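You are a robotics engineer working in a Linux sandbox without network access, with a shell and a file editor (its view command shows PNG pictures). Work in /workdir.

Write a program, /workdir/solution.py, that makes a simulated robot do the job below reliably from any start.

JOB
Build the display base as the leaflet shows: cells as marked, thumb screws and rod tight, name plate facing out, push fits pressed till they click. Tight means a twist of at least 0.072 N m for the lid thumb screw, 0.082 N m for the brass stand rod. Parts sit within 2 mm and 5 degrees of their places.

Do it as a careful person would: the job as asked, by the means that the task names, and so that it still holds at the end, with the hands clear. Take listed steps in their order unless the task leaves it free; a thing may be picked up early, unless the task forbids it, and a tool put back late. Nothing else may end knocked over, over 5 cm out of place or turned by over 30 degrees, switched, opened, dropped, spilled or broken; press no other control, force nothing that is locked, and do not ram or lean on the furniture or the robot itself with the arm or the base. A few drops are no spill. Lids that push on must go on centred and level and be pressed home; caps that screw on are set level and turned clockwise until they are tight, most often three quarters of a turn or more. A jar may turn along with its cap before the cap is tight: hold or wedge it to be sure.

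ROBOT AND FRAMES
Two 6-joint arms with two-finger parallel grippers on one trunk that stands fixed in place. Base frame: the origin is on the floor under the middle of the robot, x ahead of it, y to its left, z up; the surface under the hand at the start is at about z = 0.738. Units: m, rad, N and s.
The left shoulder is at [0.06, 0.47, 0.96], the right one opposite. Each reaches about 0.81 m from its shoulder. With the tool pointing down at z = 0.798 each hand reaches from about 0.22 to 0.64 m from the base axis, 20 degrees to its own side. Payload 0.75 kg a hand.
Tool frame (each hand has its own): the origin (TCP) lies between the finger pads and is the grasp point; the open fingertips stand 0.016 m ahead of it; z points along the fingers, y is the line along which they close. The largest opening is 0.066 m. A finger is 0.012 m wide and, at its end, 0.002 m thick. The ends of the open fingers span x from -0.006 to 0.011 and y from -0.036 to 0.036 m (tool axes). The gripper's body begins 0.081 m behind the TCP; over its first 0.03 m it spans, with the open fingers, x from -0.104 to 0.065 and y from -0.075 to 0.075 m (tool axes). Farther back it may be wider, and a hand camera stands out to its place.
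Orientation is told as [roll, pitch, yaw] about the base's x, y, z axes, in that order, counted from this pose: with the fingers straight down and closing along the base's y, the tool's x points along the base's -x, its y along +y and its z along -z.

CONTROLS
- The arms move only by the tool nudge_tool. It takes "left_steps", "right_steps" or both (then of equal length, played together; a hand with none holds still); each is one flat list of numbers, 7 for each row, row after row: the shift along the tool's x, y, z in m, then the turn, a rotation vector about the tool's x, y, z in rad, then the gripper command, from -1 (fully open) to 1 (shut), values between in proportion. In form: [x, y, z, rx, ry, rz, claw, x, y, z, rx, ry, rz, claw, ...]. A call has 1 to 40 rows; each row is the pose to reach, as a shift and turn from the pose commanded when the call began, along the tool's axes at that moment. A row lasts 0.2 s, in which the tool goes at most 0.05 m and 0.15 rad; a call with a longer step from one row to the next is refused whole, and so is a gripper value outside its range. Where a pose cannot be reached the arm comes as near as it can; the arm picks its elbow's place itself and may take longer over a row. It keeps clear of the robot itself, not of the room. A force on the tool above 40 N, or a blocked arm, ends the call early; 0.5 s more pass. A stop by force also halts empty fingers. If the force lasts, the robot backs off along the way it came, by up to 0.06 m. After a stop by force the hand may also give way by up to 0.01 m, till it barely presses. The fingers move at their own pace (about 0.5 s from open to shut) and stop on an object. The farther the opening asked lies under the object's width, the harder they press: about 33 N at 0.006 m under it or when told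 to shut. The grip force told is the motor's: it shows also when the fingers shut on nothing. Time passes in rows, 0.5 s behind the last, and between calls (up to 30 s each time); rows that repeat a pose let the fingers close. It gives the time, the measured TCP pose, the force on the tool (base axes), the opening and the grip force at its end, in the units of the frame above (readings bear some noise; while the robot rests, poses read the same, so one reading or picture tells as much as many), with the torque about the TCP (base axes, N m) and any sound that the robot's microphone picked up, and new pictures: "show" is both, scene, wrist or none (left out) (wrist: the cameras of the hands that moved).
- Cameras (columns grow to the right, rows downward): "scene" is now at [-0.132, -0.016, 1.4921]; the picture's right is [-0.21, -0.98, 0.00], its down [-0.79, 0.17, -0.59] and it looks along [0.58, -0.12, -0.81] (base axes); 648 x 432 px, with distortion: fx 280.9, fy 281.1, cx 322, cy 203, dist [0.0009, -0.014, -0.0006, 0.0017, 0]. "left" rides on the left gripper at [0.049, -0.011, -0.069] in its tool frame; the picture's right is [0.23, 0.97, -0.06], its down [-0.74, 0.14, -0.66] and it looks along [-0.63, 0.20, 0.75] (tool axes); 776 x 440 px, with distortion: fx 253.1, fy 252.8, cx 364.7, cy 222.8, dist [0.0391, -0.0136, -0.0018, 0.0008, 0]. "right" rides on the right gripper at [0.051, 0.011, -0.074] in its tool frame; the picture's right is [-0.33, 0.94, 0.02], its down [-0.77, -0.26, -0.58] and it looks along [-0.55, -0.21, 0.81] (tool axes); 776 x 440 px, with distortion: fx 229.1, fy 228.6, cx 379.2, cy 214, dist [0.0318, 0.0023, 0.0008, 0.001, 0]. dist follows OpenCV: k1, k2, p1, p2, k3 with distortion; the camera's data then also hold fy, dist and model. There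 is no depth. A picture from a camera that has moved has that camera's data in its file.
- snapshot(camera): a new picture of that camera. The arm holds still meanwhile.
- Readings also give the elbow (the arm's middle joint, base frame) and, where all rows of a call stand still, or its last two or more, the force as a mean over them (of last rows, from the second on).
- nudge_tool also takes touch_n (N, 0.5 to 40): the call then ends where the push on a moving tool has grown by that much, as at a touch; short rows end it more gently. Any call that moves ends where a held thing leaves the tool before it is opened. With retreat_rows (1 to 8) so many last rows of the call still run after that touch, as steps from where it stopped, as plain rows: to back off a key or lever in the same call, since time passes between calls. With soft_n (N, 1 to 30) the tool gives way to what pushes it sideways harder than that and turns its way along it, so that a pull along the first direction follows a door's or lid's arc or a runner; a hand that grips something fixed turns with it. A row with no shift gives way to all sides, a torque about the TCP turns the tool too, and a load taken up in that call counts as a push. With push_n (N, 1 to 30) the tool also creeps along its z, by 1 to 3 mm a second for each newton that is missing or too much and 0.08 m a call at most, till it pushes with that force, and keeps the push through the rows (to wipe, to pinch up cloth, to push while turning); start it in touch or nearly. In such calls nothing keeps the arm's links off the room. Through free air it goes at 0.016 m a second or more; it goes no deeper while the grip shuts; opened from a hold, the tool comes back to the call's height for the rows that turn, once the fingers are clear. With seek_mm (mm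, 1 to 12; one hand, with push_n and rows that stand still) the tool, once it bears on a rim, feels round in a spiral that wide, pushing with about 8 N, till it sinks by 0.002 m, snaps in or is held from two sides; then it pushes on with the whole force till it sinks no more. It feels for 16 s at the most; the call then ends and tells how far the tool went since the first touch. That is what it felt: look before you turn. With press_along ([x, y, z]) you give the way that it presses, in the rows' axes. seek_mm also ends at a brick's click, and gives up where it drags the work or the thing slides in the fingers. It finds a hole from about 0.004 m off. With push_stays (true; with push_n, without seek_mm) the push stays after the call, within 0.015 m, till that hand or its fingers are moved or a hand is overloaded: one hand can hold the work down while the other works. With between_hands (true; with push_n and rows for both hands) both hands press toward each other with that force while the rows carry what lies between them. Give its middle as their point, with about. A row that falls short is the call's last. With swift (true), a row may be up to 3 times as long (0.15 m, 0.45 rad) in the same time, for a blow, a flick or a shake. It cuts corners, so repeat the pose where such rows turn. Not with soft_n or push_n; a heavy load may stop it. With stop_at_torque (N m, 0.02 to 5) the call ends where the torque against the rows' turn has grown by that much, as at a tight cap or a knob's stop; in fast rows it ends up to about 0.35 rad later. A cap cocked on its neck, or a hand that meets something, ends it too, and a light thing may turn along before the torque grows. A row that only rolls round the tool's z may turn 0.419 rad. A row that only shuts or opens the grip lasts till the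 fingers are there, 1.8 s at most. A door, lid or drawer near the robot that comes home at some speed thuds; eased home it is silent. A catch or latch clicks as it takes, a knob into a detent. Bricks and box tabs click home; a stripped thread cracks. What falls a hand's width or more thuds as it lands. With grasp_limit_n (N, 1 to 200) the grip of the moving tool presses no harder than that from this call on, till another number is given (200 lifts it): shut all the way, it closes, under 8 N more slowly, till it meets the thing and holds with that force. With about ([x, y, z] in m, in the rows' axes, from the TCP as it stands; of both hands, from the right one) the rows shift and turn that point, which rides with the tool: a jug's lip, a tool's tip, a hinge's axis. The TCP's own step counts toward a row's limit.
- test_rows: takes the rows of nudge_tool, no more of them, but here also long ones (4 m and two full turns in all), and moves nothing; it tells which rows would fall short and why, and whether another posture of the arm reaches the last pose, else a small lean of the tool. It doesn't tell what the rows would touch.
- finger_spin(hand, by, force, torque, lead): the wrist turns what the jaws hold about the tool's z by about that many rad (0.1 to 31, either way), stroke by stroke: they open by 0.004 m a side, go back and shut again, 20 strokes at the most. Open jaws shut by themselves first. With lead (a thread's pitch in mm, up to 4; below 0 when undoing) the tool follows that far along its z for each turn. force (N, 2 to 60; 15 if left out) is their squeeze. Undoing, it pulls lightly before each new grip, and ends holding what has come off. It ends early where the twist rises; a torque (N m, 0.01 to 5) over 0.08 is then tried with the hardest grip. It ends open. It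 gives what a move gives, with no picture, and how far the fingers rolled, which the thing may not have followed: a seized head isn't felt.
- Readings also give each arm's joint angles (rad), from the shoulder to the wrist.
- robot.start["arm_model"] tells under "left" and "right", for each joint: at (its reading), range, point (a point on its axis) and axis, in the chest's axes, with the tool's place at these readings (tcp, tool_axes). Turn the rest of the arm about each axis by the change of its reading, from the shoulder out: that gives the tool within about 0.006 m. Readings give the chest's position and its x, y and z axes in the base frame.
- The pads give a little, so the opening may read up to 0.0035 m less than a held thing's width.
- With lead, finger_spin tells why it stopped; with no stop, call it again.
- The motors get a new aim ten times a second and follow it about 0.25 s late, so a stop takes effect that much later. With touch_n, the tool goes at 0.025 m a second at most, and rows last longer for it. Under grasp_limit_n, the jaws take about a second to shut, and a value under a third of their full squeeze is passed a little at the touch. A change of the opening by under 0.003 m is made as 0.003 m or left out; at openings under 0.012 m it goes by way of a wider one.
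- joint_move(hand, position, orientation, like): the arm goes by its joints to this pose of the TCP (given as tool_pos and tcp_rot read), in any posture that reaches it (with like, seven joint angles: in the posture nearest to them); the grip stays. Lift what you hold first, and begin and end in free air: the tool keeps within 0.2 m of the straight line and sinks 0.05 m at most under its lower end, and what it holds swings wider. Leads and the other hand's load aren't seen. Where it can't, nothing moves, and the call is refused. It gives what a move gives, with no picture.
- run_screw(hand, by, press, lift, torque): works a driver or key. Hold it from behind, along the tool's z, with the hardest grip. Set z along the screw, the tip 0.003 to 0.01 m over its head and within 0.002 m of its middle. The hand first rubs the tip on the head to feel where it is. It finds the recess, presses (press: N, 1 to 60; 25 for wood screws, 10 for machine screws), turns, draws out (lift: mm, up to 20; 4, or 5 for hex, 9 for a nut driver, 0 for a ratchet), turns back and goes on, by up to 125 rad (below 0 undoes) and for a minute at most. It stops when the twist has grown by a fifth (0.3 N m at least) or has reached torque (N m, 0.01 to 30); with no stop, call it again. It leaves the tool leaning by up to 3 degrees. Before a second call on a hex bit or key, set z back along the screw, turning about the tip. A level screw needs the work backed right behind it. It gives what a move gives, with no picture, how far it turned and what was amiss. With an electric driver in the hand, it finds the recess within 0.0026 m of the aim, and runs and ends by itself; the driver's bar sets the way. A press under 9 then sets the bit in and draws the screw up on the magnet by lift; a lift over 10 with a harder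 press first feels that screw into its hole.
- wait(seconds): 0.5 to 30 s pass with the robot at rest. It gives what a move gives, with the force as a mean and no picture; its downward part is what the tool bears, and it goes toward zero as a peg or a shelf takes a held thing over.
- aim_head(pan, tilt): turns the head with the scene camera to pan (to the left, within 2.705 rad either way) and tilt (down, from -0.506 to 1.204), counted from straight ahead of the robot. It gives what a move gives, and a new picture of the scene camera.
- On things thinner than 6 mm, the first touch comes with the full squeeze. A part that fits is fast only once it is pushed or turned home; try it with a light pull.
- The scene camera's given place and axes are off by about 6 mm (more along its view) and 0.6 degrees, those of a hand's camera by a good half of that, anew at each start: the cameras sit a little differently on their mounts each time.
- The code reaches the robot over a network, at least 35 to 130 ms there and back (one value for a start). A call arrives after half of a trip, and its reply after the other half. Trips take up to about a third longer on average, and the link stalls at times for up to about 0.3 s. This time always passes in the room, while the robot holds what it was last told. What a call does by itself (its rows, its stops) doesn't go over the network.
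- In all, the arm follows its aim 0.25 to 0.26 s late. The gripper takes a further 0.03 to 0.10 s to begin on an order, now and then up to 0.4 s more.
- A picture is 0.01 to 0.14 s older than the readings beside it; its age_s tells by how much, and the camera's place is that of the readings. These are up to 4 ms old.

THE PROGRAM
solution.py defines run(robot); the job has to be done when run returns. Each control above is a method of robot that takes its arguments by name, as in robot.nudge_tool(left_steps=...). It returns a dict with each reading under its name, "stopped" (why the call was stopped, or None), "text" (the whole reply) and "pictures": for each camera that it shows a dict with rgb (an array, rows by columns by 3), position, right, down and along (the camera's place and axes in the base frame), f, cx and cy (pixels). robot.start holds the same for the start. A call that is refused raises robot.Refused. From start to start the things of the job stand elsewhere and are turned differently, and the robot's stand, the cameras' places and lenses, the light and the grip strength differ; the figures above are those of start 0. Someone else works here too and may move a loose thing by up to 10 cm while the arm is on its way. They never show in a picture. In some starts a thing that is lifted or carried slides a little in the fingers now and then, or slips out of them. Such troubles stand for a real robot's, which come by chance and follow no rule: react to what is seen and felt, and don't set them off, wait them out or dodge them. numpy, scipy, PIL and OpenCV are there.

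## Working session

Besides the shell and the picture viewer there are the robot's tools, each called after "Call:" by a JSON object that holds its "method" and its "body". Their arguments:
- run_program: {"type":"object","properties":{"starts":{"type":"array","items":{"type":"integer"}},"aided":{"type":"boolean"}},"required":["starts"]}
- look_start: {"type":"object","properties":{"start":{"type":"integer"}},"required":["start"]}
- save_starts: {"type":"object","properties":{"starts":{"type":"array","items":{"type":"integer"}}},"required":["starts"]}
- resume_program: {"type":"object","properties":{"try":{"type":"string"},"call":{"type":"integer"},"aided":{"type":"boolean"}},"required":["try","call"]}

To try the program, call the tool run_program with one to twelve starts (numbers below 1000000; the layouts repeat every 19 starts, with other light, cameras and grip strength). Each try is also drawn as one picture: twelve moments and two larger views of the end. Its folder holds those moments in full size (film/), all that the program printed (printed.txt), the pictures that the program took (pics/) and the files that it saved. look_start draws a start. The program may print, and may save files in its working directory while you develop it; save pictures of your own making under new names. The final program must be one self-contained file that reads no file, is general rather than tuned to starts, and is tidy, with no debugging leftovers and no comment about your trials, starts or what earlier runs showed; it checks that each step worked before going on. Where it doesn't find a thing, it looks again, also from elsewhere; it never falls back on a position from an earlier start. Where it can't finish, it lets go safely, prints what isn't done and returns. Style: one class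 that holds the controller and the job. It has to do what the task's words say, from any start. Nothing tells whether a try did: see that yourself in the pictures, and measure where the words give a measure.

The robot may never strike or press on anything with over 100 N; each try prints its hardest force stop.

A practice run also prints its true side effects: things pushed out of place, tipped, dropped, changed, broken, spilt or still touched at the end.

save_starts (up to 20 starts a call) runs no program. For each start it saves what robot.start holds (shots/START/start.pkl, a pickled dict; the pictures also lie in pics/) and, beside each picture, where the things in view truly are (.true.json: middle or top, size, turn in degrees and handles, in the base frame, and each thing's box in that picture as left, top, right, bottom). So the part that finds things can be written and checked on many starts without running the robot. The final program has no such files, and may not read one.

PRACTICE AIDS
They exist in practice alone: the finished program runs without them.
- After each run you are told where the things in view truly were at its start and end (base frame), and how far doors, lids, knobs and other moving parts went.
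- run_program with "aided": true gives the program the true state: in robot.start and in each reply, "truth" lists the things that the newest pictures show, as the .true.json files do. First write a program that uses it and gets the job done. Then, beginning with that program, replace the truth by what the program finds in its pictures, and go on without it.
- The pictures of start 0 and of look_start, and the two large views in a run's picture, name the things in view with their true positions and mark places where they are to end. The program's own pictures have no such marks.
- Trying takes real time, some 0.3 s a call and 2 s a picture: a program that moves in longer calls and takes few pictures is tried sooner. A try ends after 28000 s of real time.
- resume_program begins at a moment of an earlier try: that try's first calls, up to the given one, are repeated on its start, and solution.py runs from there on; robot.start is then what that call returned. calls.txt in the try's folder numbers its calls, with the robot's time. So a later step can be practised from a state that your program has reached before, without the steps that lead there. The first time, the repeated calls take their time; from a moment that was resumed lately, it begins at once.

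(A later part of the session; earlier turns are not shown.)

```bash
cd /workdir && cat src/d_vision.py src/e_find.py
```

```text
# ---------------------------------------------------------------- fitting models to pictures

def make_view(picture):
    """A picture freed of its distortion, with its lens, the camera's pose and the things that cover part of it."""
    K = np.array([[picture["f"], 0, picture["cx"]], [0, picture.get("fy", picture["f"]), picture["cy"]], [0, 0, 1]])
    rgb = np.asarray(picture["rgb"], np.float32)
    rows, columns = rgb.shape[:2]
    u, v = cv2.initUndistortRectifyMap(K, np.array(picture.get("dist", np.zeros(5)), float), None, K,
                                       (columns, rows), cv2.CV_32FC1)
    valid = (u > 2) & (u < columns - 3) & (v > 2) & (v < rows - 3)
    valid[[0, 1, -2, -1]] = valid[:, [0, 1, -2, -1]] = False
    axes = Rotation.from_matrix(np.c_[picture["right"], picture["down"], picture["along"]]).as_matrix()
    rgb = cv2.GaussianBlur(cv2.remap(rgb, u, v, cv2.INTER_LINEAR, borderMode=cv2.BORDER_REPLICATE), (0, 0), 0.6)
    return Record(rgb=rgb, log=np.log(rgb + 12), valid=valid, f=np.diag(K)[:2], centre=K[:2, 2],
                  pose=pose(axes, picture["position"]), cover=[])


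def project(view, points):
    seen = apply(inv(view.pose), points)
    return seen[..., :2] / np.maximum(seen[..., 2:], 1e-4) * view.f + view.centre


def rays_through(view, pixels):
    flat = (np.asarray(pixels, float) - view.centre) / view.f
    return unit(np.concatenate([flat, np.ones_like(flat[..., :1])], -1)) @ view.pose[:3, :3].T


def at_pixels(image, pixels):
    rows, columns = image.shape[:2]
    index = (np.clip(pixels[..., 1] + 0.5, 0, rows - 1).astype(np.int32) * columns
             + np.clip(pixels[..., 0] + 0.5, 0, columns - 1).astype(np.int32))
    return image.reshape(rows * columns, *image.shape[2:]).take(index, axis=0)


def between_pixels(image, pixels):
    return cv2.remap(image, pixels.astype(np.float32), None, cv2.INTER_LINEAR, borderMode=cv2.BORDER_REPLICATE)


def subset(record, chosen):
    return Record(**{name: value[chosen] for name, value in vars(record).items()})


def visible_edges(view, things, others=(), spacing=5.0):
    """Points on those edges of the things that the camera should see, with the change of colour across each."""
    eye, pixel = view.pose[:3, 3], 1 / view.f[0]
    parts = []
    for number, (model, T) in enumerate(things):
        points, tangents, shapes = outline(model, apply(inv(T), eye), spacing * pixel)
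        parts.append((apply(T, points), tangents @ T[:3, :3].T, shapes, np.full(len(shapes), number)))
    e = Record(**dict(zip(("point", "tangent", "shape", "thing"), map(np.concatenate, zip(*parts)))))
    e.pixel = project(view, e.point)
    e = subset(e, at_pixels(view.valid, e.pixel))
    ray, far = unit(e.point - eye), norm(e.point - eye)
    side = unit(np.cross(e.tangent, ray))
    along = unit(project(view, e.point + 1e-5 * e.tangent) - e.pixel)
    e.normal = along[:, ::-1] * (1, -1)
    gain = ((project(view, e.point + side * (far * pixel)[:, None]) - e.pixel) * e.normal).sum(1)
    offsets = np.array([-1.8, -0.25, 0.25, 1.8])[:, None, None] * side * (pixel / (gain + 1e-9))[:, None]
    hits = cast([*things, *others, *view.cover], eye, unit(ray + offsets).reshape(-1, 3))
    depth, stuff, face, thing, shape = (a.reshape(4, -1) for a in hits)
    slack = 0.3 * MM + 1.5 * far * pixel
    own = (thing == e.thing) & ((abs(depth - far) < slack) | (shape == e.shape))
    free = depth > far - np.array([8, 1, 1, 8])[:, None] * slack
    differs = (stuff[1] != stuff[2]) | (face[1] != face[2]) | (abs(depth[1] - depth[2]) > 3 * MM + 2 * slack)
    shown = own[1:3].any(0) & free[1:3].any(0) & (free | own).all(0) & differs
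    e.alone = (stuff[0] == stuff[1]) & (stuff[2] == stuff[3]) & (face[0] == face[1]) & (face[2] == face[3])
    e.stuff = stuff[1:3].T
    change = TINTS[stuff[2]] - TINTS[stuff[1]]
    mirrors = (VARIETY[stuff, 0] >= 0.5) | ((stuff == STUFF["brass"]) & (face == 5))
    known = ~mirrors[1:3].any(0) & (norm(change) > 0.75)
    e.change = unit(change) * known[:, None]
    masked = (stuff[1] == stuff[2]) & (stuff[0] != stuff[3])
    thin = (stuff[1] != stuff[2]) & (stuff[0] == stuff[3])
    return subset(e, shown & ~masked & ~thin)


def edge_strength(difference, change):
    """How much (0 to 1) steps in log colour look like the edges expected; change is zero where any step will do."""
    signed = np.einsum("...k,...k->...", difference, change)
    square = np.where(change.any(-1), np.maximum(signed, 0) ** 2 * 0.25,
                      np.einsum("...k,...k->...", difference, difference))
    return square / (square + np.float32(0.012))


def pixel_flow(view, points, pivot):
    """How the pixels of points move with a shift, and with a turn and a swelling about pivot: n by 2 by 7."""
    seen = apply(inv(view.pose), points)
    axes = view.pose[:3, :3].T
    shift = (axes[:2] - (seen[:, :2] / seen[:, 2:])[..., None] * axes[2]) * (view.f / seen[:, 2:])[..., None]
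    return np.concatenate([shift, np.cross((points - pivot)[:, None], shift), shift @ (points - pivot)[..., None]], -1)


def rough_step(seen):
    """Searches the whole range of doubt for the best overlay; the flows are pixels for each standard deviation."""
    random = np.random.default_rng(0)
    chosen = [random.permutation(len(flow))[:200 // len(seen)] for _, _, flow in seen]
    seen = [(view, subset(edges, some), flow[some]) for (view, edges, flow), some in zip(seen, chosen)]
    across = np.concatenate([np.einsum("nk,nkp->np", e.normal, flow) for _, e, flow in seen])
    power, axes = np.linalg.eigh(across.T @ across / len(across))
    pixels = np.sqrt(np.maximum(power, 1e-9))
    guesses = random.normal(size=(1200, len(power))) * 1.2
    guesses[0] = 0
    for width, keep in ((max(3.0, pixels.max() / 2.5), 40), (max(2.5, pixels.max() / 4), 25), (2.0, 12), (1.5, 1)):
        score = -0.003 * (guesses ** 2).sum(1)
        for view, e, flow in seen:
            spots = (e.pixel + (guesses @ flow.reshape(-1, len(power)).T).reshape(len(guesses), -1, 2)).astype(np.float32)
            arm = (width * e.normal).astype(np.float32)
            steps = (at_pixels(view.log, spots + arm) - at_pixels(view.log, spots - arm)) * np.float32(width ** -0.7)
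            score += edge_strength(steps, e.change.astype(np.float32)).sum(1) / len(across)
        best = guesses[np.argsort(-score)[:keep]]
        jitter = (random.normal(size=(500, len(power))) * np.minimum(0.5 * width / pixels, 0.7)) @ axes.T
        guesses = np.r_[best, best[random.integers(keep, size=500)] + jitter * random.uniform(0.2, 1, (500, 1))]
    return best[0]


def edge_candidates(view, edges, reach):
    """The three best edges within reach (pixels) across each edge point: their offsets and strengths."""
    ticks = np.arange(-reach - 2, reach + 3)
    line = edges.pixel[:, None] + ticks[:, None] * edges.normal[:, None]
    along = (edges.normal[:, ::-1] * (1, -1))[:, None]
    profile = sum(between_pixels(view.rgb, line + k * along) for k in (-1.3, 0, 1.3)) / 3 + 12
    slope = norm(profile[:, 2:] - profile[:, :-2])
    strength = edge_strength(np.log(profile[:, 3:-1] / profile[:, 1:-3]), edges.change[:, None])
    before, here, after = slope[:, :-2], slope[:, 1:-1], slope[:, 2:]
    strength *= (here >= before) & (here > after) & (here > 4)
    offset = ticks[2:-2] + np.clip(0.5 * (after - before) / np.maximum(2 * here - before - after, 1e-6), -0.5, 0.5)
    best = np.argsort(-strength, axis=1)[:, :3]
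    return np.take_along_axis(offset, best, 1), np.take_along_axis(strength, best, 1)


def fit(views, things, others, pivot, doubt, spacing=4.0, search=True, swell=0.0):
    """Finds the common move of the things that lays their edges on those of the pictures.

    The columns of doubt are the moves (shift, turn about pivot) of one standard deviation each; the search
    over their whole range uses the first five views. Things may look larger or smaller by the share swell
    without being taken for nearer or farther. Gives the move as a pose, the share of edges met, how closely
    they are met (0 to 1), their number and the covariance left.
    """
    size = doubt.shape[1] + 1
    state, weight = np.zeros(size), np.eye(size)
    result = Record(move=np.eye(4), share=0.0, closeness=0.0, count=0, covariance=doubt @ doubt.T)
    for reach, blurs in ((0, ()), (6, (3.0, 2.2, 1.6, 1.2)), (3, (1.2, 0.9, 0.7, 0.7)))[0 if search else 1:]:
        placed = [(model, result.move @ T) for model, T in things]
        seen = [(view, visible_edges(view, placed, others, spacing)) for view in (views if reach else views[:5])]
        seen = [(view, edges, pixel_flow(view, edges.point, apply(result.move, pivot)) @ block_diag(doubt, swell))
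                for view, edges in seen if len(edges.pixel) >= 6]
        if not seen:
            result.share = result.closeness = 0.0
            return result
        if not reach:
            state = rough_step(seen)
        else:
            rows = [(np.einsum("nk,nkp->np", edges.normal, flow), edges.alone, *edge_candidates(view, edges, reach))
                    for view, edges, flow in seen]
            across, alone, offsets, strengths = map(np.concatenate, zip(*rows))
            offsets += (across[:, :-1] @ state[:-1])[:, None]
            for blur in blurs:
                misses = offsets - (across @ state)[:, None]
                belief = strengths * np.exp(-0.5 * (misses / blur) ** 2)
                belief *= (np.where(alone, 1, 0.3) / (belief.sum(1) + 0.25) / (1.5 * blur) ** 2)[:, None]
                weight = (across.T * belief.sum(1)) @ across + np.eye(size)
                state = state + np.linalg.solve(weight, across.T @ (belief * misses).sum(1) - state)
            misses, clear = offsets - (across @ state)[:, None], np.minimum(2.5 * strengths, 1)
            result.share, result.count = (clear * (abs(misses) < 1.2)).max(1).mean(), len(misses)
            result.closeness = (clear * np.exp(-misses ** 2)).max(1).mean()
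        result.move = stepped(pose(p=pivot), doubt @ state[:-1]) @ pose(p=-pivot)
    result.covariance = doubt @ np.linalg.inv(weight)[:-1, :-1] @ doubt.T
    return result


def swell_of(model):
    """By what share blur and light may change a thing's apparent size."""
    return MM / norm(model.high - model.low)


def spread(shift, angle, axes=np.eye(3)):
    """Doubt of so many mm along and degrees about the given axes."""
    doubt = np.zeros((6, 6))
    doubt[:3, :3], doubt[3:, 3:] = axes[:3, :3] * np.multiply(shift, MM), axes[:3, :3] * np.multiply(angle, DEG)
    return doubt


# ---------------------------------------------------------------- finding things

def plan_view(view, xs, ys, z, pitch):
    """The picture as a map of the level z: the places of its cells, their pixels and their colours."""
    x, y = np.meshgrid(np.arange(*xs, pitch), np.arange(*ys, pitch))
    places = np.stack([x, y, np.full_like(x, z)], -1)
    pixels = project(view, places)
    return places, pixels, between_pixels(view.rgb, pixels)


def moved_view(view, T):
    return Record(**{**vars(view), "pose": T @ view.pose})


def find_kit(view):
    """Finds the bright oblong mat with the box from the head: the kit's pose, its scale and the share of edges met."""
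    level, scale, pitch = 0.747, 0.96, 4 * MM
    size = np.array([800, 300]) * scale * MM / pitch
    guesses = []
    for yaw in np.arange(-130, -49, 2) * DEG:
        places, _, rgb = plan_view(moved_view(view, pose(rz(-yaw))), (-0.9, 0.9), (0, 0.9), level, pitch)
        red = rgb[..., 0]
        inner, edge, outer = (cv2.boxFilter(red, -1, tuple((size + ring).astype(int) | 1), normalize=False)
                              for ring in (-14, 0, 14))
        score = (edge - inner) / (size.prod() - (size - 14).prod()) - (outer - edge) / ((size + 14).prod() - size.prod())
        score *= (abs(places[..., 0]) < 0.45) & (abs(places[..., 1] - 0.5) < 0.22)
        guesses.append((score.max(), yaw, places.reshape(-1, 3)[score.argmax()]))
    _, yaw, middle = max(guesses, key=lambda guess: guess[0])
    kit = pose(rz(yaw)) @ pose(p=middle + (0, 20 * MM, 0))
    models = solid(box_shapes(), scale), solid(mat_shapes(), scale)
    eye = view.pose[:3, 3]
    for rough in (1, 0.4):
        doubt = np.c_[spread((10, 6, 0), (0.4, 0.4, 1.5), kit), np.r_[0.025 * (kit[:3, 3] - eye), 0, 0, 0]]
        result = fit([view], [(model, kit) for model in models], [], kit[:3, 3], rough * doubt, 3)
        kit = result.move @ kit
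    stretch = (eye[2] - level) / (eye[2] - kit[2, 3])
    return pose(rz(math.atan2(kit[1, 0], kit[0, 0])), eye + stretch * (kit[:3, 3] - eye)), scale * stretch, result.share


def find_leaflet(view):
    """The leaflet that leans back behind the mat, as a list of obstacles."""
    places, _, rgb = plan_view(view, (-0.4, 0.36), (-0.1, 0.42), TABLE_LEVEL * MM, 4 * MM)
    red = rgb[..., 0]
    bright = (red > 0.7 * np.median(red[places[..., 1] < 0.1])) & (places[..., 1] > 0.145)
    bright = ndimage.binary_opening(ndimage.binary_closing(bright, np.ones((1, 25))), np.ones((2, 15)))
    if not bright.any():
        return []
    low, high = places[bright].min(0), places[bright].max(0)
    board = solid([block("white", (low[0] / MM - 20, high[0] / MM + 20), (0, 60), (0, 330))], 1)
    return [(board, pose(rx(-33 * DEG), (0, low[1], low[2])))]


def ground(things, places):
    """The height of the things' top under each place."""
    sky = np.array([0, 0, 8.0])
    rays = unit(places.reshape(-1, 3) - sky)
    depth = cast(things, sky, rays)[0]
    return np.maximum(sky[2] + depth * rays[:, 2], TABLE_LEVEL * MM).reshape(places.shape[:-1])


def expect(view, things):
    """Notes in a view which stuff each pixel would show with only these things there, and how it would look."""
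    rows, columns = view.valid.shape
    view.grid = np.stack(np.meshgrid(np.arange(0.0, columns, 2), np.arange(0.0, rows, 2)), -1)
    hits = cast([*things, *view.cover], view.pose[:3, 3], rays_through(view, view.grid.reshape(-1, 2)))
    view.depth, view.stuff = (a.reshape(view.grid.shape[:2]) for a in hits[:2])
    view.depth[ndimage.binary_dilation(view.stuff == STUFF["finger"], iterations=5) | ~view.valid[::2, ::2]] = 0
    view.tints = TINTS.astype(np.float32)
    for name, affected in (("mat", slice(None)), ("table", STUFF["table"])):
        sample = view.log[::2, ::2][(view.stuff == STUFF[name]) & (view.depth > 0) & (view.depth < 0.45)]
        if len(sample) > 200:
            view.tints[affected] += np.median(sample, 0) - view.tints[STUFF[name]]


def expect_too(view, model, T):
    """Adds one more thing to what a view is expected to show."""
    frame = project(view, apply(T, model.frame))
    near = ((view.grid >= frame.min(0)) & (view.grid <= frame.max(0))).all(-1)
    depth, stuff = cast([(model, T)], view.pose[:3, 3], rays_through(view, view.grid[near]))[:2]
    view.stuff[near] = np.where(depth < view.depth[near], stuff, view.stuff[near])
    view.depth[near] = np.minimum(depth, view.depth[near])


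def likeness(view, colours, stuff):
    """The log likelihood that log colours belong to a stuff."""
    red, green, blue = np.moveaxis(np.maximum(colours, colours[..., 1:2] - 1.1) - view.tints[stuff], -1, 0)
    odd = (np.stack([green, red - green, blue - green], -1) / VARIETY[stuff]) ** 2
    return -4 * np.log1p(odd.sum(-1) / 5) - np.log(VARIETY[stuff]).sum(-1)


def evidence(view, pixels, stuffs):
    """How much (-1 to 1) pixels speak for the likeliest of some stuffs rather than for what is expected there."""
    colours = at_pixels(view.log, pixels)
    best = np.max([likeness(view, colours, stuff) for stuff in stuffs], 0)
    rival = np.maximum(likeness(view, colours, at_pixels(view.stuff, pixels / 2)), 0)
    return np.tanh((best - rival) / 3)


def in_sight(view, points, pixels):
    return at_pixels(view.depth, pixels / 2) > norm(points - view.pose[:3, 3]) - 4 * MM


def colour_match(views, model, T):
    """How much (-1 to 1) the pictures' colours speak for a part at the pose T."""
    marks = [np.zeros(3)]
    for view in views:
        frame = project(view, apply(T, model.frame))
        pixels = np.stack(np.meshgrid(*np.linspace(frame.min(0), frame.max(0), 26).T), -1).reshape(-1, 2)
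        depth, stuff = cast([(model, T)], view.pose[:3, 3], rays_through(view, pixels))[:2]
        shown = (depth < at_pixels(view.depth, pixels / 2) + 2 * MM) & (stuff != STUFF["unknown"])
        marks.append(evidence(view, pixels[shown], [stuff[shown]]))
    return np.concatenate(marks).mean()


def coloured_spots(views, kind, model, things):
    """The places just above the known things at which all pictures show a part's main colour."""
    pitch, size = 3 * MM, np.sort(model.high - model.low)
    x, y = np.meshgrid(np.arange(-0.53, 0.53, pitch), np.arange(-0.23, 0.26, pitch))
    floor = np.stack([x, y, np.minimum(ground(things, np.stack([x, y, 0 * x], -1)), 0.04)], -1)
    floor[..., 2] = ndimage.grey_opening(floor[..., 2], 13)
    points = floor + np.array(MAIN_COLOURS[kind][1])[:, None, None, None] * MM * UP
    total, count = np.zeros((2, *points.shape[:-1]), np.float32)
    for view in views:
        close = norm(floor[..., :2] - view.pose[:2, 3]) < 1.3 * view.pose[2, 3]
        pixels = project(view, points[:, close])
        seen = in_sight(view, points[:, close], pixels)
        total[:, close] += seen * at_pixels(view.marks, pixels / 2)
        count[:, close] += seen
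    sure = np.maximum(total / (count + 0.4), 0).max(0)
    too_wide = ndimage.uniform_filter(sure, int((2 * size[1] + 0.02) / pitch)) > 0.45
    sure *= ~ndimage.maximum_filter(too_wide, int((2 * size[1] + 0.05) / pitch))
    blobs = ndimage.gaussian_filter(sure, 0.22 * size[1] / pitch) - ndimage.gaussian_filter(sure, size[1] / pitch)
    peaks = (blobs == ndimage.maximum_filter(blobs, 9)) & (blobs > 0.02)
    return floor[peaks][np.argsort(-blobs[peaks])[:10]]


def rough_pose(views, poses, model, body, spot, slack):
    """The pose near a spot in which points of a part cover the most pixels of their colour; slack lets it rise and lean."""
    random = np.random.default_rng(int(10 * slack))
    extent = norm(np.ptp(apply(poses[0], model.frame), axis=0)[:2])
    sizes = np.array([0.17 * extent, 0.17 * extent, 5 * MM * slack, 5 * DEG * slack, 5 * DEG * slack, 15 * DEG])
    poses = np.array(poses) @ pose(p=model.middle)
    guesses = np.c_[random.normal(size=(1200, 6)), random.integers(len(poses), size=1200)]
    for jitter, keep in ((0.6, 25), (0.35, 12), (0.2, 8), (0.1, 5), (0, 1)):
        T = poses[guesses[:, 6].astype(int)]
        T[:, :3, :3] = Rotation.from_rotvec(guesses[:, 3:6] * sizes[3:]).as_matrix() @ T[:, :3, :3]
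        T[:, :3, 3] += spot + guesses[:, :3] * sizes[:3]
        points = (body - model.middle) @ T[:, :3, :3].transpose(0, 2, 1) + T[:, None, :3, 3]
        score = sum(at_pixels(view.marks, project(view, points) / 2).mean(1) for view in views) / len(views)
        best = np.argsort(0.004 * (guesses[:, 2:5] ** 2).sum(1) - score)[:keep]
        guesses = np.r_[guesses[best], guesses[random.choice(best, 300)] + random.normal(size=(300, 7)) * np.r_[[jitter] * 6, 0]]
    return T[best[0]] @ pose(p=-model.middle), score[best[0]]


def merit(views, kind, model, things, T, share):
    """Scores a pose of a loose part by its edges, its colours and whether it rests on something; about 1 is sure."""
    gap = 0 if kind == "rod" else gap_between([(model, T)], things, 0.01)
    return share + 0.5 * min(colour_match(views, model, T), 0.55) - 0.06 * max(abs(gap) / MM - 1.2, 0)


def part_at(views, kind, model, things, spot):
    """The best pose for a part near a spot, with its score."""
    body = np.concatenate([wire_frame(shape) for shape in PART_SHAPES[kind] if shape.stuff in MAIN_COLOURS[kind][0]])
    body = (body.mean(0) + (body - body.mean(0)) * np.random.default_rng(0).uniform(0.7, 1, (len(body), 1))) * model.unit
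    body = np.random.default_rng(0).permutation(body)[:70]
    best = Record(score=0.0, pose=None)
    for slack, (number, face) in itertools.product((0.2, 1.0, 0.7), enumerate(FACES[kind])):
        guess, hint = rough_pose(views, rest_poses(kind, model, face, 24), model, body, spot, slack)
        middle = apply(guess, model.middle)
        doubt = spread((2.5, 2.5, 3.5 * slack), (6 * slack, 6 * slack, 5))
        for yaw in () if hint < -0.2 else (0,) if SYMMETRY[kind] > 1 and abs(face[2, 2]) > 0.99 else (0, math.pi):
            T = pose(turn(yaw * guess[:3, :3] @ face[2]), middle) @ pose(p=-middle) @ guess
            for rough in (1, 0.4):
                result = fit(views, [(model, T)], things, middle, rough * doubt, 2.5, swell=swell_of(model))
                T = result.move @ T
                if result.share < 0.35:
                    break
            else:
                score = merit(views, kind, model, things, T, result.share) - 0.1 * bool(number)
                if score > best.score + 0.02:
                    best = Record(score=score, pose=T)
        if best.score > 1.08 or (slack == 1 and number == len(FACES[kind]) - 1 and best.score < 0.3):
            break
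    return best


def find_parts(views, kind, model, things, wanted):
    """Up to so many loose parts of one kind among the things that the views expect, the surest first."""
    for view in views:
        view.marks = evidence(view, view.grid, [STUFF[name] for name in MAIN_COLOURS[kind][0]]) * (view.depth > 0)
        if kind == "plate":
            view.marks = (view.marks + 2 * ndimage.maximum_filter(view.marks, 3)) / 3
    chosen = []
    for spot in coloured_spots(views, kind, model, things):
        above = spot + MAIN_COLOURS[kind][1][-1] * MM * UP
        near = sorted((view for view in views if in_sight(view, above, project(view, above))),
                      key=lambda view: norm(view.pose[:3, 3] - spot))[:7]
        find = near and part_at(near, kind, model, things, spot)
        if find and find.score:
            rivals = [other for other in chosen if gap_between([(model, find.pose)], [(model, other.pose)], MM) < -1.2 * MM
                      or norm(apply(find.pose, model.middle) - apply(other.pose, model.middle)) < 0.01]
            if all(find.score > other.score for other in rivals):
                chosen = [other for other in chosen if not any(other is rival for rival in rivals)] + [find]
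        if sum(find.score > 1 for find in chosen) >= wanted:
            break
    return sorted(chosen, key=lambda find: -find.score)


SURVEY_SPOTS = ((60, -20), (20, 100), (30, -120), (190, -110), (330, -110), (420, -20), (320, 80), (170, 90), (80, 0))
```

```bash
cd /workdir && cat src/m_motion.py src/n_look.py
```

```text
# ---------------------------------------------------------------- the controller

DROOP = np.array([0, 2.6, 2.3, 12, 5, 0]) / 1000
FRICTION = np.array([2.7, 3.4, 7, 2.5, 2.6, 3.6]) / 1000
LOAD_FRICTION = np.array([0, 1.45, 0, 2.7, 3.6, 0]) / 1000
OPENING = 0.066
STIFFNESS = np.array([130.0, 265, 227, 78, 44, 10])
PATIENCE = 8
TRUNK_EDGE = (0.18, 0.86)
PARK = {"left": (0.24, 0.44, 1.03), "right": (0.24, -0.52, 1.03)}
# What is learnt of an arm: its base (shift, turn), joint zeros, sag, camera mount (shift, turn) and the kit's scale.
ERROR_SIZES = np.r_[[12 * MM] * 3, 0.1 * DEG, 0.1 * DEG, 0.8 * DEG, np.array([1.5, 0.7, 0.7, 3, 2, 3]) * DEG,
                    0, 0.0005, 0.0015, 0.005, 0.005, 0, [5 * MM] * 3, [0.5 * DEG] * 3, 0.015]


class Setback(Exception):
    """A step did not work out."""


class Builder:
    """The controller and the job. All poses are in the frame of the kit unless they are named as read."""

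    def __init__(self, robot):
        self.robot = robot
        self.arms = {hand: Record(hand=hand, claw=-1.0, load=None, errors=np.zeros(len(ERROR_SIZES)),
                                  sizes=ERROR_SIZES.copy(), sightings=[], doubt=np.diag(ERROR_SIZES),
                                  fix=np.eye(4), trim=np.zeros((3, 6)), parked=False, astray=False) for hand in HANDS}
        self.steps, self.parts, self.furniture, self.in_work = copy.deepcopy(STEPS), [], [], None
        self.random = np.random.default_rng(0)
        self.take(robot.start)

    # ------------------------------------------------------------ readings

    def take(self, reply):
        for arm in self.arms.values():
            arm.read = read_pose(reply, arm.hand)
            arm.q = joints_for(arm.hand, arm.read)
            arm.width = reply[arm.hand + "_width"]
            arm.wrench = np.r_[reply[arm.hand + "_wrist_force"], reply[arm.hand + "_moment"]]
        return self.listen(reply)

    def listen(self, reply):
        """Notes which push fit has clicked home or come off again: that of the part in work, or else the one next to it."""
        work, heard = self.in_work, " ".join(re.findall(r"^heard.*", reply.get("text", ""), re.MULTILINE))
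        for sound in re.findall("snap|click|pop", heard):
            parts = [part for part in self.parts
                     if part.kind in PRESSES and (part.step or part is work) and part.fast == (sound == "pop")]
            gaps = [-1 if part is work else gap_between([(work.model, work.pose)], [(part.model, part.pose)], 1) for part in parts]
            if parts:
                parts[np.argmin(gaps)].fast = sound != "pop"
        return reply

    def base(self, errors):
        """The robot's base frame, as seen from the kit."""
        return stepped(np.eye(4), errors[:6]) @ inv(self.kit)

    def tool(self, arm, q=None, errors=None):
        """Where the tool truly is when the joints read q."""
        q, errors = arm.q if q is None else q, arm.errors if errors is None else errors
        return arm.fix @ self.base(errors) @ forward(arm.hand, q + errors[6:12] + errors[12:18] * weight_torques(q))

    def joints(self, arm, T):
        """The readings at which the tool truly is at T, or None where it can't get."""
        T = inv(arm.fix @ self.base(arm.errors)) @ T
        q = joints_for(arm.hand, T) - arm.errors[6:12]
        q = q - arm.errors[12:18] * weight_torques(q)
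        q[5] = wrap(q[5])
        if T[0, 3] < 0.42 and (apply(forward(arm.hand, q), HAND_BODY.frame[::7])[:, ::2] < TRUNK_EDGE).all(1).any():
            return None
        return q if (q > JOINT_LOW).all() and (q < JOINT_HIGH).all() else None

    def mount(self, arm, errors=None):
        """The hand camera's pose in the tool's frame."""
        return stepped(arm.mount, (arm.errors if errors is None else errors)[18:24])

    # ------------------------------------------------------------ moving

    def jump(self, arm, T):
        """Moves in free air to a pose as read; afterwards the commanded pose is known."""
        orientation = Rotation.from_matrix(T[:3, :3] @ POINTING_DOWN).as_euler("xyz")
        self.take(self.robot.joint_move(hand=arm.hand, position=T[:3, 3].tolist(), orientation=orientation.tolist()))
        arm.aim, arm.astray = joints_for(arm.hand, T), False

    def send(self, arm, aims, swift=False):
        """Commands joint angles one after the other, in as many rows and calls as it takes."""
        rows = [arm.aim]
        for aim in aims:
            step = step_between(forward(arm.hand, rows[-1]), forward(arm.hand, aim))
            count = int(max(norm(step[:3]) / 0.045, norm(step[3:]) / (0.42 if swift else 0.14))) + 1
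            rows += list(np.linspace(rows[-1], aim, count + 1)[1:])
        for first in range(1, len(rows), 40):
            back = inv(forward(arm.hand, arm.aim))
            steps = [np.r_[step_between(np.eye(4), back @ forward(arm.hand, row)), arm.claw] for row in rows[first:first + 40]]
            reply = self.take(self.robot.nudge_tool(**{arm.hand + "_steps": np.ravel(steps).tolist()}, swift=swift))
            arm.aim = rows[first:first + 40][-1]
            if reply["stopped"]:
                self.halted(self.arms.values(), f"the {arm.hand} arm was {reply['stopped']}")

    def halted(self, arms, reason):
        """After a move that was cut short the commanded poses are known only roughly."""
        for arm in arms:
            arm.aim, arm.astray = self.resting_aim(arm.q), True
        raise Setback(reason)

    def resting_aim(self, q, way=0):
        """The command that holds the joints at q, on the verge of moving in the given directions."""
        torques = weight_torques(q)
        return q - DROOP * torques + way * (FRICTION + LOAD_FRICTION * abs(torques))

    def follow(self, arm, path, free=True, swift=False):
        """Leads the joints along a path, the commands running ahead by the friction last felt in free air."""
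        start, aims, joints = arm.q, [], np.arange(6)
        arm.trim *= np.exp(-abs(path[-1] - start) / 0.05)
        for before, q in zip([start, *path], path):
            moving = (abs(path[-1] - start) > 0.0003) | (abs(q - before) > 0.0003)
            way = np.sign(q - before).astype(int) * moving
            aims.append(self.resting_aim(q, way) + arm.trim[way, joints])
        self.send(arm, aims + aims[-1:], swift)
        if free:
            miss = step_between(arm.read, forward(arm.hand, path[-1]))
            if norm(miss[:3]) > 0.012 or norm(miss[3:]) > 0.1:
                self.halted([arm], f"the {arm.hand} arm fell short")
            arm.trim[way, joints] += 0.7 * abs(way) * np.clip(path[-1] - arm.q, -0.008, 0.008)
            arm.trim[0] = arm.trim[way, joints]

    def bear(self, arm, path, forces, point=TIP, swift=False):
        """Leads the joints along a path while a point of the tool bears on the work with the given forces (N)."""
        if any(q is None for q in path):
            raise Setback(f"the {arm.hand} arm can't reach that far")
        aims, ways = [], np.sign(np.diff(path, axis=0, prepend=path[:1])) * (np.ptp(path, axis=0) > 0.001)
        for way, q, force in zip(ways, path, np.array(forces) @ self.base(arm.errors)[:3, :3]):
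            T, jacobian = arm_frames(arm.hand, q + arm.errors[6:12])
            torques = np.r_[force, np.cross(T[:3, :3] @ point, force)] @ jacobian
            aims.append(self.resting_aim(q, way) + arm.trim[0] + torques / STIFFNESS)
        self.send(arm, aims + aims[-1:], swift)

    def press(self, arm, forces):
        """Leans straight down on what the hand touches, with one force after the other (N)."""
        self.bear(arm, [arm.q] * len(forces), -np.outer(forces, UP))

    def eased(self, arm, corners, speed=0.04):
        """Rows along a line of joint angles, starting and ending gently; speed is in m a row."""
        corners = np.array(corners)
        lengths = [max(norm(step[:3]), 0.3 * norm(step[3:]), 1e-6)
                   for step in (arm_frames(arm.hand, (a + b) / 2)[1] @ (b - a) for a, b in zip(corners, corners[1:]))]
        marks = np.r_[0, np.cumsum(lengths)]
        left, rows = 0.0, []
        while left < marks[-1]:
            rows.append([np.interp(marks[-1] - left, marks, joint) for joint in corners.T])
            left += min(speed, 0.0015 + 0.7 * left, 0.004 + 0.5 * (marks[-1] - left))
        return list(np.array(rows[::-1]))

    def line(self, arm, A, B):
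        """Joint angles along the straight way from one pose of the tool to another, or None."""
        step = step_between(A, B)
        count = int(max(norm(step[:3]) / 0.01, norm(step[3:]) / 0.1)) + 1
        path = [self.joints(arm, stepped(A, step * k / count)) for k in range(1, count + 1)]
        if any(q is None for q in path) or abs(np.diff(path, axis=0)).max(initial=0) > 1:
            return None
        return path

    def slide(self, arm, T, speed=0.02, **options):
        """Moves the tool straight to a pose nearby."""
        path = self.line(arm, self.tool(arm), T)
        if path is None or abs(path[0] - arm.q).max() > 1:
            raise Setback(f"the {arm.hand} arm can't reach that far")
        self.follow(arm, self.eased(arm, [arm.q, *path], speed), **options)

    def settle(self, arm, T, point, tolerance, tries):
        """Brings a point of the tool over its place at T; small misses are left to the wrist, which sticks least."""
        lever = pose(p=point)
        for _ in range(tries):
            now = self.tool(arm) @ lever
            miss = step_between(now, T @ lever)
            if norm(miss[:3]) > 2.5 * MM or norm(miss[3:]) > 1.2 * DEG:
                self.slide(arm, T)
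            elif norm(miss[:2]) > tolerance:
                slopes = np.array([step_between(now, self.tool(arm, arm.q + 0.001 * joint) @ lever) for joint in np.eye(6)[3:]])
                weights = np.array([1, 1, 0.1, 0.02, 0.02, 0.04])
                change = 0.001 * np.linalg.lstsq((slopes * weights).T, miss * weights, rcond=None)[0]
                self.follow(arm, [arm.q + np.r_[0, 0, 0, change]])
            else:
                return

    # ------------------------------------------------------------ keeping clear

    def scenery(self, *without):
        """All that stands on the table, as (model, pose) pairs."""
        held = [arm.load for arm in self.arms.values()]
        return [(thing.model, thing.pose) for thing in (self.mat, self.box, *self.parts)
                if not any(thing is other for other in (*without, *held))]

    def clearance(self, arm, T, limit):
        """How near the hand and its load come to anything, with the tool at T."""
        movers = hand_at(T, arm.width)
        if arm.load:
            movers.append((arm.load.model, T @ arm.load.in_hand))
        return gap_between(movers, self.scenery() + self.furniture, limit)

    def raised(self, arm, T, height):
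        """Joint angles along a way from T up to a height, drawn in toward the shoulder where the arm is too short."""
        rise = max(height - T[2, 3], 0)
        inward = unit((apply(self.base(arm.errors), SHOULDER[arm.hand]) - T[:3, 3]) * (1, 1, 0))
        for pull in (0, 0.2, 0.5, -0.4):
            path = self.line(arm, T, shifted(T, rise * (UP + pull * inward))) if rise else []
            if path is not None:
                return path
        return None

    def travel(self, arm, T):
        """Takes the tool to a pose in free air, over whatever stands between."""
        if arm.astray and self.clearance(arm, self.tool(arm), 0.02) > 0.015:
            self.jump(arm, forward(arm.hand, self.resting_aim(arm.q)))
        if norm(self.tool(arm)[:3, 3] - T[:3, 3]) > 0.1:
            arm.fix = np.eye(4)
        goal, here = self.joints(arm, T), self.tool(arm)
        if goal is None:
            raise Setback(f"the {arm.hand} arm can't reach that far")
        enough = min(self.clearance(arm, end, 0.025) for end in (here, T)) - 2 * MM
        routes = []
        for height in (0, 0.09, 0.13, 0.17, 0.22, 0.27, 0.33):
            up, down = self.raised(arm, here, height), self.raised(arm, T, height)
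            if up is None or down is None:
                continue
            up, down = [arm.q, *up], [*down[::-1], goal]
            across = np.linspace(up[-1], down[0], int(abs((up[-1] - down[0]) * (3, 3, 3, 1.5, 1.5, 0.7)).max() / 0.1) + 3)
            gap = min(self.clearance(arm, self.tool(arm, q), 0.025) for q in [*up[::2], *across, *down[::2]])
            routes.append((gap, [*up, *across[1:-1], *down]))
            if gap >= enough:
                break
        gap, route = max(routes, key=lambda route: route[0], default=(-1, None))
        if gap < min(enough, 6 * MM):
            raise Setback(f"the {arm.hand} arm finds no free way")
        arm.parked = False
        self.follow(arm, self.eased(arm, route))

    def park(self, arm):
        if not arm.parked:
            self.travel(arm, inv(self.kit) @ pose(POINTING_DOWN, PARK[arm.hand]))
            arm.parked = True

    def call_up(self, arm):
        """Gives the table to one arm."""
        for other in self.arms.values():
            if other is not arm:
                self.park(other)
        return arm

    # ------------------------------------------------------------ looking

    def look(self, arm):
        """A new picture from a hand's camera, placed where the camera truly is."""
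        view = make_view(self.listen(self.robot.snapshot(camera=arm.hand))["pictures"][arm.hand])
        self.place_view(arm, view, arm.q, arm.width)
        return view

    def place_view(self, arm, view, q, width):
        view.arm, view.q, view.width, view.tool = arm, q, width, self.tool(arm, q)
        view.pose, view.cover = view.tool @ self.mount(arm), fingers_at(view.tool, width)

    def sighting_miss(self, arm, sighting, errors):
        """How far a camera pose that was measured lies from the one that the errors give."""
        camera, stretch = self.mount(arm, errors), 1.0
        if sighting.q is not None:
            camera = self.tool(arm, sighting.q, errors) @ camera
            stretch = arm.scale * (1 + errors[24]) / sighting.scale
        pivot = pose(p=stretch * sighting.pivot)
        return step_between(pivot, camera @ inv(pose(sighting.camera, stretch * sighting.camera[:3, 3])) @ pivot)

    def sighting_slopes(self, arm, sighting, steps):
        miss = self.sighting_miss(arm, sighting, arm.errors)
        return miss, np.array([100 * (self.sighting_miss(arm, sighting, arm.errors + step / 100) - miss) for step in steps.T]).T

    def calibrate(self, arm, view):
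        """Learns from where a picture shows the fingers and the kit how the arm's readings err."""
        known = [(self.box.model, self.box.pose), (self.mat.model, self.mat.pose)]
        ray = unit(view.tool[:3, 3] - view.pose[:3, 3])
        trials = ((None, moved_view(view, inv(view.tool)), fingers_at(np.eye(4), view.width), [], np.zeros(3)),
                  (view.q, view, known, self.scenery(self.box, self.mat), view.pose[:3, 3] - ray * view.pose[2, 3] / ray[2]))
        trials[0][1].cover = []
        for q, seen, things, others, pivot in trials:
            sighting = Record(q=q, camera=seen.pose, pivot=pivot, scale=self.scale)
            slopes = self.sighting_slopes(arm, sighting, arm.doubt)[1]
            doubt = np.linalg.cholesky(slopes @ slopes.T + spread(1, 0.3) ** 2)
            for rough in (1, 0.3):
                result = fit([moved_view(seen, sighting.camera @ inv(seen.pose))], things, others, pivot,
                             rough * doubt + (1 - rough) * spread(1.5, 0.5))
                sighting.camera = inv(result.move) @ sighting.camera
            good = result.share > 0.55 and result.count > 60
            if good:
                sighting.weights = np.linalg.inv(np.linalg.cholesky(result.covariance + spread(0.2, 0.06) ** 2))
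                arm.sightings.append(sighting)
        for _ in range(2):
            weight, pull = np.eye(len(arm.sizes)), arm.errors / (arm.sizes + 1e-12)
            for sighting in arm.sightings:
                miss, slopes = (sighting.weights @ a for a in self.sighting_slopes(arm, sighting, np.diag(arm.sizes)))
                trust = 1 / (1 + miss @ miss / 20) if hasattr(sighting, "used") else 1.0
                weight, pull, sighting.used = weight + trust * slopes.T @ slopes, pull + trust * slopes.T @ miss, True
            arm.errors = arm.errors - arm.sizes * np.linalg.solve(weight, pull)
        arm.doubt = arm.sizes[:, None] * np.linalg.cholesky(np.linalg.inv(weight))
        if arm.sizes[24]:
            self.set_scale(arm.scale * (1 + arm.errors[24]))
        return good

    def set_scale(self, scale):
        self.scale = scale
        self.mat = Record(kind="mat", model=solid(mat_shapes(), scale), pose=np.eye(4))
        self.box = Record(kind="box", model=solid(box_shapes(), scale), pose=np.eye(4))

    def vantage(self, arm, point, distance, lowest, earlier=(), way=-UP):
        """A pose of the tool from which its camera sees a point about that way, unlike the earlier postures given."""
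        random, mount, options = self.random, self.mount(arm), []
        sight = unit(mount[:3, :3] @ (0, -0.3, 1) * (1, 0.3, 1))
        for _ in range(500):
            R = turn(np.r_[random.normal(size=2) * 0.35, 0]) @ rz(random.uniform(0, 2 * math.pi)) @ POINTING_DOWN
            far = distance * random.uniform(1, 1.25)
            T = pose(R, point - R @ (mount[:3, 3] + far * sight))
            q = self.joints(arm, T)
            if q is not None and T[2, 3] > lowest and R[2, 2] < -0.7:
                novelty = min([norm((q - other) * (1, 1, 1, 2, 1, 0.7)) for other in earlier] + [1.3])
                cost = -5 * R @ sight @ way + 2 * far / distance - novelty + 0.1 * norm(q - arm.q) + 3 * max(0.7 - q[2], 0)
                options.append((cost, len(options), T))
        for _, _, T in sorted(options):
            if self.clearance(arm, T, 0.03) >= 0.025:
                return T
        return None

    def reach(self, arm, T):
        """Tries to take the open hand to a vantage point."""
        if T is None:
            return False
        try:
            self.open_to(arm, OPENING)
            self.travel(arm, T)
        except Setback as setback:
            self.say(setback)
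            return False
        return True

    def survey(self):
        """Finds the kit from the head, then looks it over with both hands, which also calibrates them."""
        for arm in self.arms.values():
            arm.mount = inv(arm.read) @ make_view(self.robot.start["pictures"][arm.hand]).pose
            self.jump(arm, pose(POINTING_DOWN, PARK[arm.hand]))
            arm.parked = True
        for pan, tilt in ((-0.1, 0.9), (0.2, 1.0), (-0.4, 0.8)):
            view = make_view(self.take(self.robot.aim_head(pan=pan, tilt=tilt))["pictures"]["scene"])
            self.kit, scale, share = find_kit(view)
            if share > 0.45:
                break
        else:
            raise Setback("the kit is not to be seen")
        self.set_scale(scale)
        self.furniture = find_leaflet(moved_view(view, inv(self.kit)))
        views = []
        for hand, side in (("right", 1), ("left", -1)):
            arm = self.call_up(self.arms[hand])
            arm.scale = self.scale
            arm.sizes[24] *= not views
            postures, good = [], 0
            for x, y in SURVEY_SPOTS:
                T = self.vantage(arm, np.array([side * x, y, 0]) * MM, 0.26, 0.2 if good else 0.23, postures)
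                if self.reach(arm, T):
                    postures.append(arm.q)
                    views.append(self.look(arm))
                    good += self.calibrate(arm, views[-1])
            if good < 3:
                raise Setback(f"the {hand} hand's camera does not make out the kit")
            arm.scale, arm.sizes[24], arm.errors[24] = self.scale, 0, 0
        for view in views:
            self.place_view(view.arm, view, view.q, view.width)
        return views

    def search(self, views):
        """Adds the missing parts that the views show to those that are known."""
        for view in views:
            expect(view, self.scenery() + self.furniture)
        for kind in MAIN_COLOURS:
            wanted = COUNTS[kind] - sum(part.kind == kind for part in self.parts)
            model = solid(PART_SHAPES[kind], self.scale)
            for find in find_parts(views, kind, model, self.scenery() + self.furniture, wanted)[:wanted] if wanted else []:
                if find.score > (0.65 if kind == "plate" else 0.78):
                    self.parts.append(Record(kind=kind, model=model, pose=find.pose, step=None, fast=False, relays=0,
                                             twists=[], read=kind != "plate"))
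                    for view in views:
                        expect_too(view, model, find.pose)

    def look_round(self, arm, points, distance, way=-UP):
        """Pictures of some points, each in another posture."""
        views = []
        for point in points:
            T = self.vantage(self.call_up(arm), point, distance, 0.5 * distance * way[2] ** 2, [view.q for view in views], way)
            if self.reach(arm, T):
                views.append(self.observe(arm, needs_box=False))
        return views

    def read_marks(self, views):
        """Turns each cell's place so that its copper end lies on the orange mark in its bay."""
        for step in self.steps[:COUNTS["cell"]]:
            ends = apply(self.goal(step), np.array([(6.6, 0, 18), (6.6, 0, -18)]) * self.scale * MM)
            redness = [at_pixels(view.log, project(view, ends)) @ (1, 0, -1) for view in views
                       if in_sight(view, ends, project(view, ends)).all()]
            if sum(np.sign(plus - minus) for plus, minus in redness) < 0:
                step.place = step.place @ pose(rx(math.pi))

    def lettering(self, view, plate, side):
        """How dark the marks are on the lower and on the upper half of one of the plate's faces."""
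        x, z = np.meshgrid(np.arange(-26, 26.1, 0.5), np.r_[6:11, 14:19])
        points = apply(plate.pose, np.stack([x, np.full_like(x, 1.5 * side), z], -1) * plate.model.unit)
        yellow = between_pixels(view.log, project(view, points))[..., :2].mean(-1)
        return np.median((ndimage.grey_closing(yellow, (1, 15)) - yellow)[:, 8:-8], 1).reshape(2, -1).mean(1)

    def read_plate(self, plate):
        """Looks at the plate's faces and turns its pose so that the name is on its -y side and upright."""
        middle, readings = apply(plate.pose, plate.model.middle), []
        for out in (plate.pose[:3, 1], -plate.pose[:3, 1]):
            for view in self.look_round(self.nearest_arm(middle), [middle], 0.14, -unit(out + UP)) if out[2] > -0.5 else []:
                self.recognise(view, plate)
                facing = unit(view.pose[:3, 3] - apply(plate.pose, plate.model.middle)) @ plate.pose[:3, 1]
                lower, upper = self.lettering(view, plate, np.sign(facing))
                if abs(facing) > 0.3:
                    readings.append(Record(marks=max(lower, upper), back=-np.sign(facing) * plate.pose[:3, 1],
                                           top=np.sign(upper - lower) * plate.pose[:3, 2]))
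        if not readings:
            raise Setback("no camera gets to see the plate's face")
        best = max(readings, key=lambda reading: reading.marks)
        if best.marks < 0.025:
            if any(reading.back @ best.back < 0 for reading in readings):
                raise Setback("the plate shows no name")
            best = Record(back=-best.back, top=UP + plate.pose[:3, 2] / 2)
        side, upright = plate.pose[:3, 1] @ best.back, plate.pose[:3, 2] @ best.top
        flip = rz(math.pi * (side < 0)) @ ry(math.pi * (upright < 0))
        plate.pose, plate.read = plate.pose @ pose(flip, plate.model.middle) @ pose(p=-plate.model.middle), True

    def forget(self, part):
        self.parts = [other for other in self.parts if other is not part]

    def observe(self, arm, needs_box=True):
        """A new picture, which also tells where the mat and the box have slid and how high the hand truly is."""
        view = self.look(arm)
        self.track(view, [self.mat], [self.box, *self.parts], spread((2, 2, 0.6), (0.2, 0.2, 0.4)), 100)
        if norm(view.tool[:2, 3] - self.box.pose[:2, 3]) < 0.22 and not (arm.load and arm.load.kind == "lid"):
            built = [self.box, *(part for part in self.parts if part.step)]
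            doubt = spread((4, 4, 1.2), (0.4, 0.4, 2))
            result = self.track(view, built, [], doubt, 300)
            if result.share < 0.6 and result.count > 200 and self.find_again(view, built):
                result = self.track(view, built, [], doubt, 200)
            if needs_box and result.share < 0.45 and result.count > 300:
                raise Setback("the box is not where it was")
        return view

    def find_again(self, view, group):
        """Searches a picture widely for the box and all that is built into it."""
        pivot, finds = pose(p=self.box.pose[:3, 3]), []
        for step in self.random.normal(size=(30, 6)) @ spread((25, 25, 0), (0, 0, 9)) * np.linspace(0.5, 2, 30)[:, None]:
            move = stepped(pivot, step) @ inv(pivot)
            result = fit([view], [(thing.model, move @ thing.pose) for thing in group], self.scenery(*group) + self.held(view),
                         apply(move, pivot[:3, 3]), spread((12, 12, 0), (0, 0, 6)))
            finds.append(Record(share=result.share * (result.count > 200), move=result.move @ move))
        best = max(finds, key=lambda find: find.share)
        for thing in group if best.share > 0.65 else ():
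            thing.pose = best.move @ thing.pose
        return best.share > 0.65

    def held(self, view):
        load = view.arm.load
        return [(load.model, view.tool @ load.in_hand)] if load else []

    def track(self, view, group, riders, doubt, fewest):
        """Follows things that slide on their base; what else the picture shows to be amiss is put down to the arm."""
        arm, pivot = view.arm, view.tool[:3, 3] * (1, 1, 0) + 0.02 * UP
        result = self.match([view], group, pivot, doubt, self.held(view))
        if result.share >= 0.6 and result.count >= fewest:
            step = step_between(pose(p=pivot), result.move @ pose(p=pivot))
            slid = stepped(pose(p=pivot), step * (1, 1, 0, 0, 0, 1)) @ pose(p=-pivot)
            for thing in (*group, *riders):
                thing.pose = slid @ thing.pose
            arm.fix = slid @ inv(result.move) @ arm.fix
            self.place_view(arm, view, view.q, view.width)
        return result

    def match(self, views, group, pivot, doubt, others=(), turns=(), swell=0.0):
        """The best fit for things that move as one: close to where they were, more widely, and after some turns."""
        others = [*self.scenery(*group), *others]

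        def fitted(move, rough, search=True):
            things = [(thing.model, move @ thing.pose) for thing in group]
            result = fit(views, things, others, apply(move, pivot), rough * doubt, 2 if len(turns) else 3, search, swell)
            result.move = result.move @ move
            return result

        trials = [(0, fitted(np.eye(4), 0.3)), (0.03, fitted(np.eye(4), 1))]
        trials += [(0.03, fitted(pose(turn(vector), pivot) @ pose(p=-pivot), 0.7)) for vector in turns]
        if len(turns):
            trials = [(handicap, fitted(result.move, 0.5, False)) for handicap, result in trials]
        return fitted(max(trials, key=lambda trial: trial[1].closeness - trial[0])[1].move, 0.3, False)

    def refit(self, views, thing, doubt, pivot=None, turns=()):
        """Where pictures show a thing near its known pose, and the share of its edges that they show there."""
        pivot = apply(thing.pose, thing.model.middle if pivot is None else pivot)
        result = self.match(views, [thing], pivot, doubt, (), turns, swell_of(thing.model))
        return result.move @ thing.pose, result.share
```

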